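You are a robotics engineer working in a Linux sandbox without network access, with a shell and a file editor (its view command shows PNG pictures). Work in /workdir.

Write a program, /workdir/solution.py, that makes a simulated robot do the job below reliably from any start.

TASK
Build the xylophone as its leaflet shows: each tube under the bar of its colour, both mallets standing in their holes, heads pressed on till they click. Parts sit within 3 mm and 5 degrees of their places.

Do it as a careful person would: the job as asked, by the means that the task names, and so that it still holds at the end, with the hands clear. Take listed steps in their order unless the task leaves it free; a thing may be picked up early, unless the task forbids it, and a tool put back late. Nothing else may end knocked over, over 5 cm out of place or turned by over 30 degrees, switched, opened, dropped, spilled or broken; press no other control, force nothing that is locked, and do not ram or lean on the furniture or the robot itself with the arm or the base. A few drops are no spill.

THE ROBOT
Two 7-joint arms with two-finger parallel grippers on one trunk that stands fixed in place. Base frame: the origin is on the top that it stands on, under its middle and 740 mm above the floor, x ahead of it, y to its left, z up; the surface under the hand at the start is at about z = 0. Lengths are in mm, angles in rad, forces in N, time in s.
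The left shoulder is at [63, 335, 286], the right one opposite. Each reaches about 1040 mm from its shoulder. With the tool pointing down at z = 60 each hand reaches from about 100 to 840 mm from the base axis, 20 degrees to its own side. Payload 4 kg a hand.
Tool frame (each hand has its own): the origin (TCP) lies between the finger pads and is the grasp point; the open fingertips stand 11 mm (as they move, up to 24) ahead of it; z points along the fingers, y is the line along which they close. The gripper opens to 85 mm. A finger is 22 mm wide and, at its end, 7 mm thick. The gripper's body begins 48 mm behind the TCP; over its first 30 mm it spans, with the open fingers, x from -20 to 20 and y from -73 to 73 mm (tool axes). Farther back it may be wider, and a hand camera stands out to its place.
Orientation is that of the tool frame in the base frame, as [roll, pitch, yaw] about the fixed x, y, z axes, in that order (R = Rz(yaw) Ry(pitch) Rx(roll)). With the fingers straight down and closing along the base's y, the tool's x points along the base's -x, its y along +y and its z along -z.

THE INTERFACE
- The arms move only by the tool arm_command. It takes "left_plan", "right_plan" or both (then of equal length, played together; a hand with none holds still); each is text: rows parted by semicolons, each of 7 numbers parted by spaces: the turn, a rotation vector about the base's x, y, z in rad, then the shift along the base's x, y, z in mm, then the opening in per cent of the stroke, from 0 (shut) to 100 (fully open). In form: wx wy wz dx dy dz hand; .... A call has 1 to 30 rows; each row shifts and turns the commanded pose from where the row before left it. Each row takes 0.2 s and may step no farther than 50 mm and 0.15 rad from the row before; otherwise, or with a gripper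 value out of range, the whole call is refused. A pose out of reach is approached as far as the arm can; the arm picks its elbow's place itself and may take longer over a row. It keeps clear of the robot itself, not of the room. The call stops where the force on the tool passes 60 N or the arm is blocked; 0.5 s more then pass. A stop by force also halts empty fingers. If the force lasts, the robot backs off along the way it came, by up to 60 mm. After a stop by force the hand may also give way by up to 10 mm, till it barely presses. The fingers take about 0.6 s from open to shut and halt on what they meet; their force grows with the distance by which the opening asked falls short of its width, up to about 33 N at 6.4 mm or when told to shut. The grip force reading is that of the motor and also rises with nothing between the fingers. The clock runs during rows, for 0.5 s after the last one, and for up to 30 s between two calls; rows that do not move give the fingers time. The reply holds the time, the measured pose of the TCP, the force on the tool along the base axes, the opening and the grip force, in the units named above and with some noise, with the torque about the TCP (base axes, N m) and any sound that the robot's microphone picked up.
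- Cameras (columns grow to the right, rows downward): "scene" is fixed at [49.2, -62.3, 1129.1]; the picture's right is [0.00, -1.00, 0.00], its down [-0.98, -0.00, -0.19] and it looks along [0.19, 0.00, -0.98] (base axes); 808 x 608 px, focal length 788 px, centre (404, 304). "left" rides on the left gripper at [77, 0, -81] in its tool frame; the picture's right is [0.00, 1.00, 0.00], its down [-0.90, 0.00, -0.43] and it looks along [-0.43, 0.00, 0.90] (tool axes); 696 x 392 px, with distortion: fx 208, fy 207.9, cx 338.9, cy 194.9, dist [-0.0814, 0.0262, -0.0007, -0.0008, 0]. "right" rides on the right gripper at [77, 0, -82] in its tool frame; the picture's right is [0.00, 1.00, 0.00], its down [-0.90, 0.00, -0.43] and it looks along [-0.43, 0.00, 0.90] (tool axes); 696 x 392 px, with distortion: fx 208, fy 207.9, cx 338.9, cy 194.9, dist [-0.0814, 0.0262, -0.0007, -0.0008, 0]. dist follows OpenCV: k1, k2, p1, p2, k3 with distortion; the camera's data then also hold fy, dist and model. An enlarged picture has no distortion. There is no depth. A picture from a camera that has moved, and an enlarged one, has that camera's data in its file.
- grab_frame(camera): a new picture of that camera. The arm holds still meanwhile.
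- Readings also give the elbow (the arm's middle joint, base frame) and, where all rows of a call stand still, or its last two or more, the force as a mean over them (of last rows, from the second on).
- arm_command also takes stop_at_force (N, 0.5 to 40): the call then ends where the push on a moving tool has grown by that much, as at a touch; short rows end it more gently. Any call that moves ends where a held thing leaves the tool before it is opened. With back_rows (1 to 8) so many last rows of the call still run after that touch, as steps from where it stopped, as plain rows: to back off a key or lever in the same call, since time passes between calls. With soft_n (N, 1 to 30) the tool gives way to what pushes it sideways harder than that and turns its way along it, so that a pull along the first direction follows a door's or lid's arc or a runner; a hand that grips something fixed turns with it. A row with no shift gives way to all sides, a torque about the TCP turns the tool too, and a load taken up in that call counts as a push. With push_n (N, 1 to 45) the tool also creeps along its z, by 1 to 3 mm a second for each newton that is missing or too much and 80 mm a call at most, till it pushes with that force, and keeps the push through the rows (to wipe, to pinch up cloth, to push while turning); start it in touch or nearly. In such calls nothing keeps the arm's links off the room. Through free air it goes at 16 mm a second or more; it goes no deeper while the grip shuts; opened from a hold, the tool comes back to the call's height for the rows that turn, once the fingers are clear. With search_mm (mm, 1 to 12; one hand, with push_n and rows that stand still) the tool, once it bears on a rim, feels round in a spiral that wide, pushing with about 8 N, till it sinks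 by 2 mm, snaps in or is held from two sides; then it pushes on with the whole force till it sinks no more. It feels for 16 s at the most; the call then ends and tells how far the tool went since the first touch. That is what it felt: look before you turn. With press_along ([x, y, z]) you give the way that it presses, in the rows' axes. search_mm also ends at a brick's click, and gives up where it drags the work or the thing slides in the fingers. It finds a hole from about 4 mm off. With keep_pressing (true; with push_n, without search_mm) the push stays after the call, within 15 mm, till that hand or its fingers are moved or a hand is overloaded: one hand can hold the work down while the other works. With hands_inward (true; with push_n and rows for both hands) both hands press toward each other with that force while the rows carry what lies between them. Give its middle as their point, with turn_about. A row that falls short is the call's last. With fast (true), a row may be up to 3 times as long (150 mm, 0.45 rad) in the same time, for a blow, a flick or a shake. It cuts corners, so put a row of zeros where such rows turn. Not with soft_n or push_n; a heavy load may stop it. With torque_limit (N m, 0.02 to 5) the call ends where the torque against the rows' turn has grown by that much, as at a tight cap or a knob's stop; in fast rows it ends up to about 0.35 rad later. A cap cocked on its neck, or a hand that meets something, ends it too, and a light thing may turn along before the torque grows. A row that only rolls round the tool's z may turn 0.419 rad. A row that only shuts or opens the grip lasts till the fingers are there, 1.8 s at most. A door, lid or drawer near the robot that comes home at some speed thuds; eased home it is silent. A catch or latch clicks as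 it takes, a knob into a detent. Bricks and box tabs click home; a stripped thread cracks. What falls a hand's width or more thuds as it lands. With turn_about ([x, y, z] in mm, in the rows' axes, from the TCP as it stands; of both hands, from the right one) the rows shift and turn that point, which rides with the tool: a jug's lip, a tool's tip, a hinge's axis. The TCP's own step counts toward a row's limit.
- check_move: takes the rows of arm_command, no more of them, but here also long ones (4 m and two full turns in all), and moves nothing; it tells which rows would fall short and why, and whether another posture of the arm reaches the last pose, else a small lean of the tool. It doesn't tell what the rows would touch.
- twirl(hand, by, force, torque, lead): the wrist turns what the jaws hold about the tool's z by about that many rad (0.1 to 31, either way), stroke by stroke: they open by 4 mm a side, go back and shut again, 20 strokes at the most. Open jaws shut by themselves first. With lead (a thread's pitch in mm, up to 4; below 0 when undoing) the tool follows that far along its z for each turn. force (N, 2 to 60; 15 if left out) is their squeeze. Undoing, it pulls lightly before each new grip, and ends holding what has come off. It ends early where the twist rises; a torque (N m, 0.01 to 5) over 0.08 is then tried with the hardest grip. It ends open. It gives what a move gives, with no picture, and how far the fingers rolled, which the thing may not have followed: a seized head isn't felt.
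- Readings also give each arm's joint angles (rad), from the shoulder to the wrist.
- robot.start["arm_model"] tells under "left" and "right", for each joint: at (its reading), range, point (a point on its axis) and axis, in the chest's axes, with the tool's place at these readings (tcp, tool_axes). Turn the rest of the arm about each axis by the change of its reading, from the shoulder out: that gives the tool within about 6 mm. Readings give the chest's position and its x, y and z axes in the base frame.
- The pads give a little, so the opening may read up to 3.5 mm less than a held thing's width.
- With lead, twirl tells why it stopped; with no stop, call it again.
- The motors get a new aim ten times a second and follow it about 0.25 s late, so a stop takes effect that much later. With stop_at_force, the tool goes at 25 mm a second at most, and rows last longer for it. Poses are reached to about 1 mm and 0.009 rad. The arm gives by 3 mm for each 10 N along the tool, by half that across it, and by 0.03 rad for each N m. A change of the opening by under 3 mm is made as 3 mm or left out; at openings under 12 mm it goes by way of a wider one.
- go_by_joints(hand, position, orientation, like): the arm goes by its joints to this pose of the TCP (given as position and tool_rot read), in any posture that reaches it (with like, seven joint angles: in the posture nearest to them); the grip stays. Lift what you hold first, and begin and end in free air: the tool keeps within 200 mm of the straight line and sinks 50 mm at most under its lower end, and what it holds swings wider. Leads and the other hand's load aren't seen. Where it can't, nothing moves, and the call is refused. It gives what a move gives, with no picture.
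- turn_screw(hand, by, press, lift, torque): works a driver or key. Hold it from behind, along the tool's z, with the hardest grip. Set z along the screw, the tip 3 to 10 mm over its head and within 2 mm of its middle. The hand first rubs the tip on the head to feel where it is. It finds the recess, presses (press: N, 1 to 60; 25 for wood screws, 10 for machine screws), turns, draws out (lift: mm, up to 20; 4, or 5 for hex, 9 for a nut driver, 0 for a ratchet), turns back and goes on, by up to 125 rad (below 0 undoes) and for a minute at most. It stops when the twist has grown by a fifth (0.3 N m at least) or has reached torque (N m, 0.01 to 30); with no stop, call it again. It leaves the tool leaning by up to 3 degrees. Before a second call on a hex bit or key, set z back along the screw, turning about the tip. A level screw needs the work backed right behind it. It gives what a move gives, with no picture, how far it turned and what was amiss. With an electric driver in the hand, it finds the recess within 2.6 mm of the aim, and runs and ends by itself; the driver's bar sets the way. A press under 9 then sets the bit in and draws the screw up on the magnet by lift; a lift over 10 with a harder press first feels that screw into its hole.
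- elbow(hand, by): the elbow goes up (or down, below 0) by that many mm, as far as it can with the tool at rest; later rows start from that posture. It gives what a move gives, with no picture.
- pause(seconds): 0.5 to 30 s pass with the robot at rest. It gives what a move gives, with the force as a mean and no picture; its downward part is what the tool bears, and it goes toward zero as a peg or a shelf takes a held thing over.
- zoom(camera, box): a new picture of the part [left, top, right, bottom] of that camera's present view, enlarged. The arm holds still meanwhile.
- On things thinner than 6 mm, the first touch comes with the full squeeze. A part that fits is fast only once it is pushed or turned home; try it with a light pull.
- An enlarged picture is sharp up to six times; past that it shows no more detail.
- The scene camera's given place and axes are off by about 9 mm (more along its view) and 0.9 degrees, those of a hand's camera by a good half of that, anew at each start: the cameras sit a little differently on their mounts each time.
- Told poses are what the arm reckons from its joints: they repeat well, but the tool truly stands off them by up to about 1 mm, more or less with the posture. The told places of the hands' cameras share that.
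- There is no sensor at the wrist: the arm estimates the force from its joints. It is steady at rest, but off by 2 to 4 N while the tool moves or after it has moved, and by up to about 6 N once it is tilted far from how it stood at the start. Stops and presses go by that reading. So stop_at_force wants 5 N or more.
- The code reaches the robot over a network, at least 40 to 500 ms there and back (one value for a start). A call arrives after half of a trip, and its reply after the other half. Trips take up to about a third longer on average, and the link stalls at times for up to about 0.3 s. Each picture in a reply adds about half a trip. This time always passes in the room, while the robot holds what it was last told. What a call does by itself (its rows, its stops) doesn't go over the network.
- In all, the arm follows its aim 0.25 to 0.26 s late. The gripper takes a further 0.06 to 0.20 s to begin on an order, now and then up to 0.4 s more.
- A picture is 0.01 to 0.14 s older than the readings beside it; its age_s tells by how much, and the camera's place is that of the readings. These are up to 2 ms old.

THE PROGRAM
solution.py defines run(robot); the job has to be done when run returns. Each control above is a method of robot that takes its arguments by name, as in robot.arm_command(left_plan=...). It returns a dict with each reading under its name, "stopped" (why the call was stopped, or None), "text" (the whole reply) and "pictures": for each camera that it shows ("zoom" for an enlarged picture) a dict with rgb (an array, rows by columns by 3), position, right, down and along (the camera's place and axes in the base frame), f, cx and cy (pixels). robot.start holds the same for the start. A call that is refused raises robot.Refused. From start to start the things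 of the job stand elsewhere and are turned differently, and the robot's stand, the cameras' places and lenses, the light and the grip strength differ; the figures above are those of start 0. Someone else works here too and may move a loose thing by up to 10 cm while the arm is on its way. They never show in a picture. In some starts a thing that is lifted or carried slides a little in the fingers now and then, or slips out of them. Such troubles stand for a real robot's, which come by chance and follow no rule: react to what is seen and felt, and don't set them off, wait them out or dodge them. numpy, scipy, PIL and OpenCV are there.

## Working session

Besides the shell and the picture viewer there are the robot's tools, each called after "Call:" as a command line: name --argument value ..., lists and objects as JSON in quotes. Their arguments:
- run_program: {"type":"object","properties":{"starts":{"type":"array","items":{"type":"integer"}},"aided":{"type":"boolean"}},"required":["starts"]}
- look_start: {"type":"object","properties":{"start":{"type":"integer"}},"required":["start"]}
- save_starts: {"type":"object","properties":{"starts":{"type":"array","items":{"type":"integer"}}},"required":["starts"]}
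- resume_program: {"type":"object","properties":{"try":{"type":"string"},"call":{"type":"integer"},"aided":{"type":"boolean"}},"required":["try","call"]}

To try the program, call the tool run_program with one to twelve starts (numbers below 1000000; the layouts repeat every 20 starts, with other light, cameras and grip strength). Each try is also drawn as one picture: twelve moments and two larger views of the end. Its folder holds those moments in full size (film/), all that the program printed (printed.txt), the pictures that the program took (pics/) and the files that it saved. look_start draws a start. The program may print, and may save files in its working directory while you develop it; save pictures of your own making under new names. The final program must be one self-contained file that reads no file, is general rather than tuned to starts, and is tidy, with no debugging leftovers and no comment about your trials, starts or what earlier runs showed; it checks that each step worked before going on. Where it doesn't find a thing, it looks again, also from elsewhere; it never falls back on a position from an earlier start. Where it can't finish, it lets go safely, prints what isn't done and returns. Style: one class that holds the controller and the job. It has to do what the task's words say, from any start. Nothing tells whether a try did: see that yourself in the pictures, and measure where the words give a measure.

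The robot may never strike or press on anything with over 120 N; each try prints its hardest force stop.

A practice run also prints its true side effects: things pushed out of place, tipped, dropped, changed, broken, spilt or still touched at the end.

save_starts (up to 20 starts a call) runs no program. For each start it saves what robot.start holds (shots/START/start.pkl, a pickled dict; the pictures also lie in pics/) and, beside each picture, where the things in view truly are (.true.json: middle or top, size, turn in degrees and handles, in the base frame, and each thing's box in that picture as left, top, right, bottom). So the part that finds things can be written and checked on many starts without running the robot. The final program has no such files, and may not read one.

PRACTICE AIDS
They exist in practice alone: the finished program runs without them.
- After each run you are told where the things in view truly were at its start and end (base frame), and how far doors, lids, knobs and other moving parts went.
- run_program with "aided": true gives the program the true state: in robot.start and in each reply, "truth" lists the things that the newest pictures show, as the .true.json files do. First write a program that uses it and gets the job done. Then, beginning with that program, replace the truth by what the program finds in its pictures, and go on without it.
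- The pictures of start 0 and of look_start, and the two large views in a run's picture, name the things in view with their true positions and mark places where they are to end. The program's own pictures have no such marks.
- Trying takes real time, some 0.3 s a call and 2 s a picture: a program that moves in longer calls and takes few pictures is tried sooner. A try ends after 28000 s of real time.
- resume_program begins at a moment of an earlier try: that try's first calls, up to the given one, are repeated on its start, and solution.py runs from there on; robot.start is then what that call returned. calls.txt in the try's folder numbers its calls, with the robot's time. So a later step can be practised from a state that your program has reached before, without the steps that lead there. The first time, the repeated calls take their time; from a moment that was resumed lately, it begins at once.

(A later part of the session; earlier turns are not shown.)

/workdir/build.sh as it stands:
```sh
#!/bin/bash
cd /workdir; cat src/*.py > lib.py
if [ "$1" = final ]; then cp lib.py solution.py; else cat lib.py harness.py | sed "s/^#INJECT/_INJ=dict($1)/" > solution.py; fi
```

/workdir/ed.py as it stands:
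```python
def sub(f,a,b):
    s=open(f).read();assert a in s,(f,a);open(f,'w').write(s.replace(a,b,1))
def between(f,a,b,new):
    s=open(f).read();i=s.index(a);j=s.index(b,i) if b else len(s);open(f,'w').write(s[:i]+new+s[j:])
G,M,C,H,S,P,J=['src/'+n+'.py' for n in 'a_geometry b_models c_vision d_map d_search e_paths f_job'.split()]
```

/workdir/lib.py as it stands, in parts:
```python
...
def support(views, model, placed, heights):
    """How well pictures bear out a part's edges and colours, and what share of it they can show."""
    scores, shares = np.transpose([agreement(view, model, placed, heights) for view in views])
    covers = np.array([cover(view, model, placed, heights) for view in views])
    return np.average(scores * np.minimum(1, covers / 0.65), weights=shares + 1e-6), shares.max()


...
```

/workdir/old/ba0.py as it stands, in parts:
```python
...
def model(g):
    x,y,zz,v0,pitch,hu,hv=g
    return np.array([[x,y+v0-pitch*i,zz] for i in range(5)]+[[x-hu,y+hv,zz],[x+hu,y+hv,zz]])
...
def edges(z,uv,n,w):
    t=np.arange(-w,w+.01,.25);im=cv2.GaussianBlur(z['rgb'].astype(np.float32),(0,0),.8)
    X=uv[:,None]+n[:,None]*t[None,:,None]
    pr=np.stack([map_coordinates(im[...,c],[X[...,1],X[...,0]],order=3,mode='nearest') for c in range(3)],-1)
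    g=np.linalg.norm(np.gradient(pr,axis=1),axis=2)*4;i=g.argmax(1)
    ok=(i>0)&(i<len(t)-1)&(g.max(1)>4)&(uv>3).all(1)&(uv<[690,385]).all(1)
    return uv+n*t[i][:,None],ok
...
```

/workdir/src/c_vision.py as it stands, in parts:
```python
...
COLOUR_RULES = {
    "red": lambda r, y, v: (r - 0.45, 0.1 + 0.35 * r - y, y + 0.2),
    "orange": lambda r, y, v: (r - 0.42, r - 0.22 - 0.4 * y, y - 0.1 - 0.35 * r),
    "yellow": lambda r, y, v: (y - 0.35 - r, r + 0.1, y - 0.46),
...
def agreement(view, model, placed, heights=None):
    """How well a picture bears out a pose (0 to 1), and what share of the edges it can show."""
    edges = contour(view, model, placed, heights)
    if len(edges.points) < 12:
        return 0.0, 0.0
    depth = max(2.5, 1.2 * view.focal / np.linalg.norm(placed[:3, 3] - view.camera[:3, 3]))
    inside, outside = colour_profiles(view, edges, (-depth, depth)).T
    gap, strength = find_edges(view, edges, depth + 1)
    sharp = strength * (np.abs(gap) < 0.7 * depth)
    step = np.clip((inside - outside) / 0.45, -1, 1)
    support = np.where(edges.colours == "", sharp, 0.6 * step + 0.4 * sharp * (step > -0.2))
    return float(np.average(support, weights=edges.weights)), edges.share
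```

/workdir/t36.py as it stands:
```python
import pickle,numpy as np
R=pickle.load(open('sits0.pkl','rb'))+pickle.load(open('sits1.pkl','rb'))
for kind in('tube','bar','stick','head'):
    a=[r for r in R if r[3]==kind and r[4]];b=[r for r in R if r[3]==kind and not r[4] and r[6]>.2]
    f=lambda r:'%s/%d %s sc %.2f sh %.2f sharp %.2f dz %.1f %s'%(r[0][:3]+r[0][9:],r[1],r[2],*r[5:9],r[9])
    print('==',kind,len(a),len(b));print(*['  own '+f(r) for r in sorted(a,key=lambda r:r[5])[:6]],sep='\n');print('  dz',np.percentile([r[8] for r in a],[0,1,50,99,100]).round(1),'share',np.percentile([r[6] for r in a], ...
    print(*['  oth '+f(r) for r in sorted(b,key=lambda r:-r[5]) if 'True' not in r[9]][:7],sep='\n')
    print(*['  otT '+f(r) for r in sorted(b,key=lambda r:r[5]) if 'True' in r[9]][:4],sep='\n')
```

View /workdir/v/a.jpg

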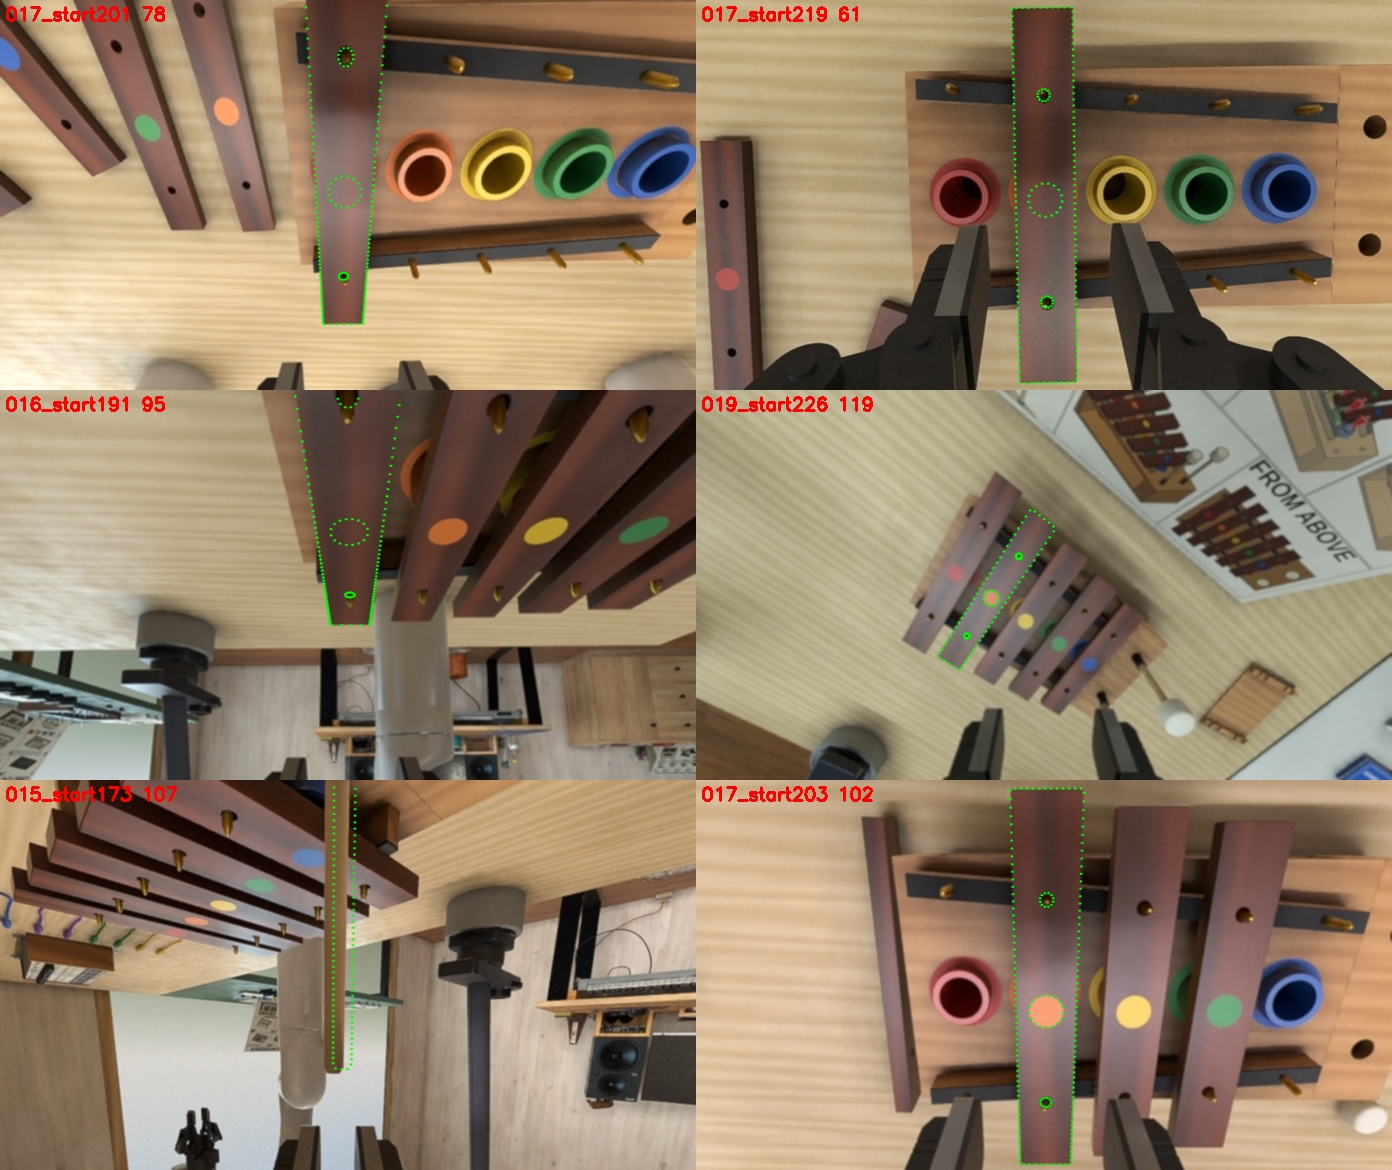

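```bash
cd /workdir; cat > p6.py <<'E'
from ed import *
sub(C,'(r - 0.45, 0.1 + 0.35 * r - y, y + 0.2)','(r - 0.42, 0.3 * r - y, y + 0.2)')
sub(C,'(r - 0.42, r - 0.22 - 0.4 * y, y - 0.1 - 0.35 * r)','(r - 0.36, r - 0.22 - 0.4 * y, y - 0.1 - 0.35 * r)')
sub(C,'''    return float(np.average(support, weights=edges.weights)), edges.share
''','''    score, dot = np.average(support, weights=edges.weights), edges.colours == model.colour
    if model.kind == "bar" and dot.sum() > 8:
        score = min(score, 0.15 + 2 * support[dot].mean())
    return float(score), edges.share
''')
sub(C,'''    score, dot = np.average(support, weights=edges.weights), edges.colours == model.colour
    if model.kind == "bar" and dot.sum() > 8:
''','''    score, dot = np.average(support, weights=edges.weights), edges.loops == 1
    if model.kind == "bar" and dot.sum() > 8:
''')
E
python p6.py; ./build.sh; (python t35.py 0 & python t35.py 1; wait); python t36.py | grep -A17 "== bar"; python t30.py | cut -c1-30; cat t23.py
```

```text
== bar 209 195
  own 017201/78 red bar sc 0.00 sh 0.80 sharp 0.61 dz -0.1 False
  own 017219/61 orange bar sc 0.01 sh 0.93 sharp 0.67 dz -0.5 False
  own 016191/95 red bar sc 0.06 sh 0.69 sharp 0.51 dz 0.0 False
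  own 019221/58 blue bar sc 0.74 sh 0.88 sharp 0.97 dz -0.6  True
  own 019221/72 yellow bar sc 0.80 sh 0.93 sharp 0.94 dz -0.1 False
  own 019221/82 orange bar sc 0.81 sh 0.94 sharp 0.94 dz -0.3 False
  dz [-1.8 -1.8 -0.1  2.2  2.6] share [0.34 0.69 0.91]
  oth 019221/84 orange bar sc 0.87 sh 0.91 sharp 0.83 dz -0.8 False
  oth 019221/85 orange bar sc 0.82 sh 0.92 sharp 0.92 dz 1.9 False
  oth 019221/73 yellow bar sc 0.80 sh 0.90 sharp 0.88 dz 1.4 False
  oth 019221/83 orange bar sc 0.76 sh 0.96 sharp 0.79 dz 2.6 False
  oth 017200/85 green bar sc 0.29 sh 0.88 sharp 0.20 dz -4.8 False
  oth 016193/58 orange bar sc 0.23 sh 0.30 sharp 0.50 dz -0.3 False
  oth 016193/55 orange bar sc 0.23 sh 0.90 sharp 0.39 dz -4.4 False
  otT 017201/80 red bar sc 0.01 sh 0.90 sharp 0.65 dz -1.1  True
  otT 016191/97 red bar sc 0.04 sh 0.92 sharp 0.58 dz -0.6  True
  otT 019222/107 red bar sc 0.79 sh 0.91 sharp 0.87 dz -0.3  True
beech        1240 fail 0.070 r
black        1340 fail 0.051 r
dot blue     645 fail 0.003 r 
dot green    572 fail 0.003 r 
dot orange   699 fail 0.062 r 
dot red      628 fail 0.029 r 
dot yellow   654 fail 0.003 r 
ring blue    756 fail 0.284 r 
ring green   756 fail 0.269 r 
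ring orange  732 fail 0.208 r 
ring red     660 fail 0.253 r 
ring yellow  756 fail 0.194 r 
rosewood     8062 fail 0.006 r
tube blue    1315 fail 0.045 r
tube green   1201 fail 0.006 r
tube orange  1189 fail 0.024 r
tube red     1194 fail 0.031 r
tube yellow  1198 fail 0.020 r
white        541 fail 0.011 r 
# offline: find_fallen on every look_for of the given runs
from rv import *
import re,lib
def show(m,p): return '%s yaw %.0f pitch %.0f tilt %.0f'%(middle_of(m,p).round(0),np.degrees(np.arctan2(p[1,0],p[0,0]))-90,np.degrees(np.arcsin(p[2,0])),np.degrees(np.arccos(p[2,2].clip(-1,1))))
_t=lib.tumbles;LAST=[]
def tt(*a):
    LAST[:]=sorted(_t(*a),key=lambda x:-x[0]);return LAST
lib.tumbles=tt
for n in sys.argv[1:]:
    V,F=load(n);L=open(run_dir(n)+'/log.txt').read().split('\n');true={};start=None
    for k,l in enumerate(L):
        m=re.search(r'TRUE (\w+)-dot bar (.*)',l)
        if m: true[m[1]]=m[2]
        if '> look_for ' in l: start=float(l.split()[0]);first=True
        m=re.search(r'> find_fallen (\w+ \w+) \[(.*?)\]',l)
        if m:
            j=snap(n,start);p=[q for q in j.parts if q.name==m[1]][0];vs=[view(V,int(i)) for i in re.findall(r'\d+',m[2])]
            spot=np.mean([on_level(v,np.array(v.image.shape[1::-1])/2.,0) for v in vs],axis=0)
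            if first: spot=p.last_seen
            first=False;p.pose=None;j.find_parts(vs);flat=p.pose is not None;t0=time.time();p.pose=None
            j.find_fallen(p,vs,spot)
            print(n[-3:],m[1],vs[0].index,spot[:2].round(),'flat' if flat else '','|',p.pose is not None and show(p.model,p.pose),[round(x[0],2) for x in LAST[:4]],'TRUE',true.get(m[1].split()[0]),'%.0fs'%(time.time()-t0),flush=True)
```

```bash
cd /workdir && ls && wc -l src/*.py && cat build.sh && cat src/f_job.py | head -420
```

```text
ba0.pkl
build.sh
col.py
collect.py
colours.pkl
dev.py
ed.py
harness.py
lg.sh
lib.py
mont.py
o1.txt
o2.txt
old
p1.py
p2.py
p3.py
p4.py
p5.py
p6.py
pics
rect.py
runs
rv.py
shots
sits0.pkl
sits1.pkl
sm.sh
solution.py
src
start0
t1.py
t10.py
t11.py
t12.py
t13.py
t14.py
t15.py
t16.py
t17.py
t18.py
t19.py
t2.py
t20.py
t21.py
t22.py
t23.py
t24.py
t25.py
t26.py
t27.py
t28.py
t29.py
t3.py
t30.py
t31.py
t32.py
t33.py
t34.py
t35.py
t36.py
t4.py
t5.py
t6.py
t7.py
t8.py
t9.py
truth.py
v
view.py
vw.py
  205 src/a_geometry.py
  131 src/b_models.py
  228 src/c_vision.py
   32 src/d_map.py
  193 src/d_search.py
  189 src/e_paths.py
  929 src/f_job.py
 1907 total
#!/bin/bash
cd /workdir; cat src/*.py > lib.py
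if [ "$1" = final ]; then cp lib.py solution.py; else cat lib.py harness.py | sed "s/^#INJECT/_INJ=dict($1)/" > solution.py; fi


# ---------------------------------------------------------------- the job

SURE = 0.72          # agreement from which a thing counts as seen
OVERVIEW = 120.0     # height over a grip from which its surroundings are looked at
GUARD = 8.0          # force at which a careful move ends
AWKWARD = 5.0        # cost of a plan from which a change of grip is considered
SPREAD = 50.0        # opening of the fingers that drag a bar
SETBACKS = 10        # how often the work on one part may go wrong
ELSEWHERE = (-70, 110, 0)
WORKPLACE = (400, 560)  # how far from the frame, in x and y, the job's own things may be
LEAN = 2.2           # how far a mallet's head may stand off its place
GIVE = 0.3           # how far the arm gives for each newton
PRESSES = (12, 17, 22, 27)
PECKS = ((0, 0), (0, 0), (0, 1.5), (0, -1.5), (2, 0), (-2, 0), (4, 0), (-4, 0))


class XylophoneBuilder:
    """Drives the two arms, keeps what is known of the table, and builds the xylophone."""

    def __init__(self, robot):
        self.robot, self.state = robot, dict(robot.start)
        self.arms = {hand: read_arm(robot.start, hand) for hand in HANDS}
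        self.lenses = {hand: read_lens(robot.start["pictures"][hand], self.tool(hand))
                       for hand in HANDS}
        self.aims = {hand: self.tool(hand) for hand in HANDS}
        self.openings = dict.fromkeys(HANDS, STROKE)
        self.hand = HANDS[0]
        self.steps = kit()
        self.parts = [part for step in self.steps for part in step]
        self.frame = self.leaflet = self.rest = self.held = self.part = self.trying = None
        self.frame_moved = self.clicked = self.reviewed = False
        self.stick_places = []

    # ------------------------------------------------------------ moving

    def reading(self, name):
        return np.array(self.state[f"{self.hand}_{name}"])

    def tool(self, hand=None):
        hand = hand or self.hand
        turn = Rotation.from_euler("xyz", self.state[f"{hand}_tool_rot"]).as_rotvec()
        return pose(self.state[f"{hand}_position"], turn)

    def play(self, poses, stride=46.0, **options):
        """Lead the working hand through poses; False if something stopped it."""
        rows = plan_rows([self.aims[self.hand], *poses], self.openings[self.hand], stride)
        for first in range(0, len(rows), 30):
            plan = {f"{self.hand}_plan": "; ".join(rows[first:first + 30])}
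            self.state.update(self.robot.arm_command(**plan, **options))
            self.aims[self.hand] = self.tool()
            self.clicked |= "heard: snap" in self.state["text"]
            self.check_hold()
            if self.state["stopped"]:
                return False
        lag = difference(poses[-1], self.tool())
        if "push_n" not in options:
            self.aims[self.hand] = nudged(poses[-1], lag * (0.3 if np.linalg.norm(lag[3:]) < 6 else 1))
        return np.linalg.norm(lag[3:]) < (2.5 if options else 6) and np.linalg.norm(lag[:3]) < 0.05

    def check_hold(self):
        if self.held and not -4 < self.reading("finger_gap") - self.held.width < 5:
            part, self.held = self.held.part, None
            part.pose, part.last_seen = None, self.reading("position") * (1, 1, 0)
            raise RuntimeError(f"the {part.name} slipped out")

    def reach(self, *poses, stride=46.0):
        """Go through poses in free air; False if the arm falls short of the last."""
        for way in (poses, poses[-1:]):
            if self.play([*way, poses[-1]], stride):
                return True
            if self.state["stopped"]:
                raise RuntimeError(f"the {self.hand} hand was stopped")
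        return False

    def move(self, *poses, stride=46.0):
        if not self.reach(*poses, stride=stride):
            raise RuntimeError(f"the {self.hand} hand did not get there")

    def feel(self, *poses, stride=5.0, force=GUARD):
        """Go slowly through poses; False if the hand touched something on the way."""
        return self.play(poses, stride, stop_at_force=force)

    def settle(self, target, tolerance=0.7):
        """Go to a nearby pose and correct until the held part's feet, or the TCP, are in place."""
        feet = apply(inverse(self.held.pose), self.held.part.model.feet) if self.held else [(0, 0, 0)]
        for _ in range(4):
            self.move(target, stride=20)
            if np.linalg.norm(apply(target - self.tool(), feet)[:, :2], axis=1).max() < tolerance:
                return

    def set_opening(self, gap):
        self.openings[self.hand] = gap
        self.play([self.aims[self.hand]])

    def go_by_joints(self, target):
        angles = posture(self.arms[self.hand], target)
        self.state.update(self.robot.go_by_joints(
            hand=self.hand, position=target[:3, 3].tolist(),
            orientation=Rotation.from_matrix(target[:3, :3]).as_euler("xyz").tolist(),
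            like=None if angles is None else angles.tolist()))
        self.aims[self.hand] = target
        self.check_hold()

    def travel(self, target):
        """Go to a far pose, over everything that stands on the way."""
        arm = self.arms[self.hand]
        angles = posture(arm, target)
        if angles is None:
            raise RuntimeError(f"out of the {self.hand} hand's reach")
        wrist_turn = (self.reading("joint angles")[6] - angles[6]) * arm.axes[0, 2]
        way = sweep(arm.points[1], self.tool(), target, wrist_turn)
        body = hand_points(round(max(float(self.reading("finger_gap")), self.openings[self.hand])))
        if self.held:
            solids = placed_solids(self.held.part.model, inverse(self.held.pose))
            body = np.vstack([body, skin(solids, 12)])
        heights = np.maximum(self.heights(MARGINS[-1], wall=False), self.unknown_heights())
        way = [pose((min(0, self.wall() - apply(tool, body)[:, 0].max()), 0, 0)) @ tool for tool in way]
        lifts = [max(0, 25 - headroom(heights, apply(tool, body))) for tool in way]
        way = [raised(tool, lift) for tool, lift in zip(way, maximum_filter1d(lifts, 3))]
        plan = "; ".join(plan_rows([self.tool(), *way, target], STROKE, stride=1e3, turn=3))
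        verdict = self.robot.check_move(**{f"{self.hand}_plan": plan})
        if f"{self.hand} hand would fall short" in verdict or not self.reach(*way, target):
            top = max(tool[2, 3] for tool in way) + 60
            self.reach(raised(self.tool(), top - self.tool()[2, 3]))
            self.go_by_joints(raised(target, top - target[2, 3]))
            self.move(target)

    def parking(self):
        side = np.sign(self.arms[self.hand].points[1, 1])
        return downward((150, side * 650, 400), side * 1.3)

    def use(self, hand):
        """Make a hand the working one, with the other out of its way."""
        if hand != self.hand:
            self.travel(self.parking())
            self.hand = hand

    # ------------------------------------------------------------ what stands where

    def wall(self):
        if self.leaflet is None:
            return 1000.0
        return apply(self.leaflet, LEAFLET.solids[0].points)[:, 0].max() + 10

    def heights(self, margin=0, without=None, loose=True, wall=True):
        """The height map of all that is known, but for one part and the one in the hand."""
        solids = [lathe((40, 0), (40, 345), count=12)]
        solids += [lathe((56, 0), (56, 345), count=16) + arm.points[0] * (1, 1, 0)
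                   for arm in self.arms.values()]
        if wall:
            solids.append(block((self.wall(), 1050), (-1200, 1000), (0, 1000)))
        if self.leaflet is not None:
            solids += [apply(self.leaflet, step) for step in LEAFLET_STEPS]
        for model, placed in ((FRAME, self.frame), (REST, self.rest)):
            if placed is not None and (loose or model is FRAME):
                solids += placed_solids(model, placed)
        for part in self.parts:
            carried = self.held and part is self.held.part
            if part.pose is not None and part is not without and not carried and (loose or part.seated):
                solids += placed_solids(part.model, part.pose)
        return height_map(solids, margin)

    def maps(self, part):
        """The height maps on which the grips on a part are checked, from tight to roomy."""
        return [self.heights(margin, without=part) - (0 if margin else 1) for margin in MARGINS]

    def unknown_heights(self):
        """How high things may stand that are not on the map, as those of the neighbouring places."""
        if self.frame is None:
            return 90.0
        sides = [apply(pose(self.frame[:3, 3]), block((60, 700), (side * WORKPLACE[1] - side * 40, side * 1200),
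                                                      (0, 270))) for side in (-1, 1)]
        return np.maximum(height_map(sides), 90)

    def seat(self, part):
        return self.frame @ part.seat

    def shift_frame(self, frame):
        for part in self.parts:
            if part.seated:
                part.pose = frame @ inverse(self.frame) @ part.pose
        self.frame = frame

    # ------------------------------------------------------------ looking

    def photo(self, points):
        """An enlarged picture of the working hand's camera that shows these points."""
        lens = self.lenses[self.hand]
        reply = self.robot.zoom(camera=self.hand, box=zoom_box(lens, self.tool(), points))
        return make_view(reply["pictures"]["zoom"], lens, float(self.reading("finger_gap")))

    def survey(self, shift=(0, 0, 0)):
        """Pictures of the whole table, from both hands."""
        views = []
        for hand in sorted(HANDS, key=lambda hand: hand != self.hand):
            self.use(hand)
            self.set_opening(STROKE)
            outer, inner = (380, 60) if hand == "left" else (-620, -280)
            for x, y, pitch in ((330, outer, -12), (400, outer, 15), (400, inner, 15), (330, inner, -12)):
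                self.travel(downward(np.add((x, y, 390), shift), 0, pitch * DEG))
                views.append(self.photo(apply(self.tool(), block((-140, 260), (-380, 380), (400,)))))
        return views

    def assembly(self, frame):
        """The model and the height map of the frame as far as it is built, were it at a pose."""
        seated = [part for part in self.parts if part.seated]
        solids = [placed_solids(part.model, frame @ part.seat) for part in seated]
        return (frame_under([part for part in seated if part.model.kind == "bar"]),
                height_map(chain(placed_solids(FRAME, frame), *solids)))

    def sight_frame(self, view):
        """The pose at which a picture shows the frame best, wherever that is, with its agreement."""
        found, tried = [(0.0, None)], []
        for frame in frame_guesses(view):
            if not any(alike(frame, other, 12, 0.14) for other in tried):
                tried.append(frame)
                model, heights = self.assembly(raised(frame, -12))
                for reach in (10, 4):
                    frame = fit([view], model, frame, (0.03, 0.03, 0.1, 15, 15, 10), reach, heights)
                score, share = agreement(view, model, frame, heights)
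                found.append((score * (share > 0.25), frame))
        return max(found, key=lambda item: item[0])

    def place_frame(self, views, guess):
        """Take up the level pose near a guess at which the frame fits all the pictures."""
        guess = levelled(guess)
        model, heights = self.assembly(guess)
        self.shift_frame(fit(views, model, guess, (1e-4, 1e-4, 0.03, 12, 12, 0.1), 12, heights))

    def find_frame(self, views):
        """Find the frame by its rings; False if no picture shows it."""
        score, frame = max(map(self.sight_frame, views), key=lambda item: item[0])
        if score > 0.6:
            self.place_frame(views, frame)
        return score > 0.6

    def find_leaflet(self, views):
        heights = height_map(placed_solids(FRAME, self.frame))
        foot = pose(self.frame[:3, 3])
        views = [view for view in views if contour(view, LEAFLET, foot @ pose((140, 0, 0))).share > 0.15]
        found = [fit(views, LEAFLET, foot @ pose((x, y, 0)), (1e-4, 1e-4, 0.1, 50, 50, 0.1), 40, heights)
                 for x in (110, 150, 190) for y in (-60, 0, 60)]
        self.leaflet = max(found, key=lambda leaflet: sum(
            np.prod(agreement(view, LEAFLET, leaflet, heights)) for view in views))

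    def find_parts(self, views):
        """Take up the places of all the loose parts that the pictures show, and list those."""
        heights = self.heights(loose=False, wall=False)
        waiting = [part for part in self.parts if not part.seated
                   and (part.pose is None or at_rest(part.model, part.pose))]
        models = {id(part.model): part.model for part in waiting}.values()
        found = [(score, share, model, placed) for model in models for view in views
                 for score, share, placed in sightings(view, model, heights)
                 if share > (0.85 if model.kind == "stick" else 0.55) and self.within_bounds(placed)]
        seen = []
        for score, _, model, placed in sorted(found, key=lambda item: -item[0] * min(item[1], 0.9)):
            def distance(part):
                if part.pose is None:
                    return 150
                return np.linalg.norm((middle_of(part.model, part.pose) - middle_of(model, placed))[:2])

            twins = [part for part in waiting if part.model is model]
            if not twins or any(distance(part) < 20 for part in seen):
                continue
            part = min(twins, key=distance)
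            if score > (SURE if part.pose is None else SURE - 0.1 if distance(part) < 12 else SURE + 0.1):
                part.pose, part.last_seen = placed, middle_of(model, placed)
                waiting.remove(part)
                seen.append(part)
        self.find_rest()
        return seen

    def within_bounds(self, placed):
        return (np.abs(placed - self.frame)[:2, 3] < WORKPLACE).all()

    def find_fallen(self, part, views, spot):
        """Take up the pose of a lost part if the pictures show it fallen over or lying on something."""
        known = placed_solids(FRAME, self.frame)[1:] + placed_solids(LEAFLET, self.leaflet)
        for other in self.parts:
            if other.pose is not None and other is not part:
                known += placed_solids(other.model, other.pose)
        found = tumbles(views, part.model, spot, known, self.heights(without=part, wall=False))
        if found:
            part.pose = on_table(part.model, max(found, key=lambda item: item[0])[1])

    def find_rest(self):
        """The rest lies under the two sticks as long as they lie side by side."""
        sticks = [part.pose for part in self.steps[2]
                  if part.pose is not None and at_rest(part.model, part.pose)]
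        if len(sticks) == 2 and sticks[0][:3, 2] @ sticks[1][:3, 2] > 0.99:
            first, second = (apply(stick, (0, 0, STICK_LENGTH / 2)) for stick in sticks)
            x, y, _ = sticks[0][:3, 2] + sticks[1][:3, 2]
            if abs(np.linalg.norm(first - second) - 48) < 6:
                self.rest = pose((first + second) / 2 * (1, 1, 0), np.arctan2(y, x) * UP)

    def lookouts(self, hand, point, distance, yaws, slant):
        """For each yaw that allows it, a tool pose from which the camera looks down at a point."""
        arm, lens = self.arms[hand], self.lenses[hand]
        maps = [np.maximum(self.heights(25), self.unknown_heights())]
        x, y, _ = point - arm.points[1]
        for yaw in np.arctan2(y, x) + np.array(yaws):
            options = []
            for lean, side in [(0, 0), *product((0.35, 0.7), np.arange(0, 360, 45) * DEG)]:
                tool = pose(point, lean * np.array([np.cos(side), np.sin(side), 0])) @ downward((0, 0, 0), yaw)
                tool = tool @ pose(-lens.mount[:3, 3] - distance * unit(np.array([-slant, 0, 1])))
                options.append(Record(tool=tool, cost=lean + crowding(maps, tool, [STROKE])))
            best = cheapest(arm, options, 0)
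            if best:
                yield best.tool

    def calibrate(self):
        """Find how the working hand's camera sits on its mount, from three views of the frame."""
        lens, views, frames = self.lenses[self.hand], [], []
        top = apply(self.frame, block((-75, 75), (-145, 145), (PLATE_TOP,)))
        for tool in list(self.lookouts(self.hand, top.mean(axis=0), 260, (-1.3, 0.1, 1.5), 0.15)):
            self.travel(tool)
            view = self.photo(top)
            score, frame = self.sight_frame(view)
            if score > SURE:
                views.append(view)
                frames.append(frame)
        if len(views) > 1:
            lens.correction, error = mount_correction(views, frames)
            lens.sure = error < 1.5
            for view in views:
                view.camera = view.told @ lens.correction
            self.place_frame(views, frames[0])

    def past_load(self, view):
        """The view without what the part in the hand hides."""
        if not self.held:
            return view
        return masked(view, placed_solids(self.held.part.model, view.tool @ inverse(self.held.pose)))

    def follow_frame(self, view):
        """The frame's pose in a picture, or None; the more of it shows, the more its known pose follows."""
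        view, heights = self.past_load(view), self.heights(wall=False)
        frame = fit([view], FRAME, self.frame, (1e-4, 1e-4, 0.001, 0.4, 0.4, 0.3), 4, heights)
        score, share = agreement(view, FRAME, frame, heights)
        if score < 0.5:
            return None if share > 0.1 else self.frame
        self.shift_frame(levelled(nudged(self.frame, share * difference(self.frame, frame))))
        return frame

    def look_around(self):
        """The first look: the frame, the leaflet, the cameras' mounts and the parts."""
        views = self.survey()
        for lens in self.lenses.values():
            lens.cast = colour_cast([view for view in views if view.lens is lens])
        if not self.find_frame(views) and not self.find_frame(self.survey(ELSEWHERE)):
            raise RuntimeError("the frame is not in sight")
        self.find_leaflet(views)
        for hand in sorted(HANDS, key=lambda hand: hand != self.hand):
            self.use(hand)
            self.calibrate()
        for view in views:
            view.camera = view.told @ view.lens.correction
        self.find_leaflet(views)
        self.stick_places = [part.pose for part in self.find_parts(views) if part.model.kind == "stick"]

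    def searches(self, point):
        """A point, and then one spot after another round the frame, with pictures from several sides."""
        spots = [self.frame[:3, 3] + (x, y, 0) for x in (-190, 130) for y in (-400, -135, 135, 400)]
        if point is not None:
            spots = [point] + sorted(spots, key=lambda spot: np.linalg.norm(spot - point))
        for spot in spots:
            hands = [self.hand] + [hand for hand in HANDS if hand != self.hand and not self.held]
            tools = {hand: list(self.lookouts(hand, spot, 330, (0, 2, -2), 0.36)) for hand in hands}
            self.use(max(hands, key=lambda hand: len(tools[hand])))
            views = []
            for tool in tools[self.hand]:
                if self.attempt(self.travel, tool):
                    views.append(self.past_load(self.photo(circle(200, spot))))
            if views:
                yield spot, views

    def look_for_frame(self):
        if not any(self.find_frame(views) for _, views in self.searches(self.frame[:3, 3] + PLATE_TOP * UP)):
            raise RuntimeError("the frame is not in sight")
        self.frame_moved = False

    def look_for(self, part):
        self.set_opening(STROKE)
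        for spot, views in self.searches(part.last_seen):
            if any(self.sits(part, [view]) for view in views) or self.sits(part, views):
                return
            self.find_parts(views)
            heights = self.heights(without=part, wall=False)
            if part.pose is None or support(views, part.model, part.pose, heights)[0] < SURE:
                self.find_fallen(part, views, spot)
            if part.pose is not None:
                return
        raise RuntimeError(f"the {part.name} is not in sight")

    def sits(self, part, views):
        """Whether pictures show a part in its seat; it then counts as seated."""
        seat, heights = self.seat(part), self.heights(without=part, wall=False)
        standing = part.base or part
        placed = fit(views, part.model, seat, (0.02, 0.02, 0.005, 0.4, 0.4, 4), 8 if part.base else 4,
                     heights, pose(apply(self.seat(standing), (0, 0, standing.depth / 2))))
        score, share = support(views, part.model, placed, heights)
        if score > (0.4 if part.base else 0.55) and share > 0.2:
            part.seated = abs(placed[2, 3] - seat[2, 3]) < 3.5
            if part.seated or len(views) > 1:
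                part.pose = seat if part.seated and not part.base else placed
        return part.seated

    def review(self):
        """Look over the bars and the heads; one that is not seen in its seat counts as lost."""
        _, views = next(self.searches(self.frame[:3, 3] + PIN_TOP * UP))
        for part in self.steps[1] + self.steps[3]:
            known, part.seated = part.pose, False
            if not any(self.sits(part, [view]) for view in views):
                part.pose, part.last_seen = None, middle_of(part.model, known)
        self.reviewed = not self.due()

    # ------------------------------------------------------------ planning
```

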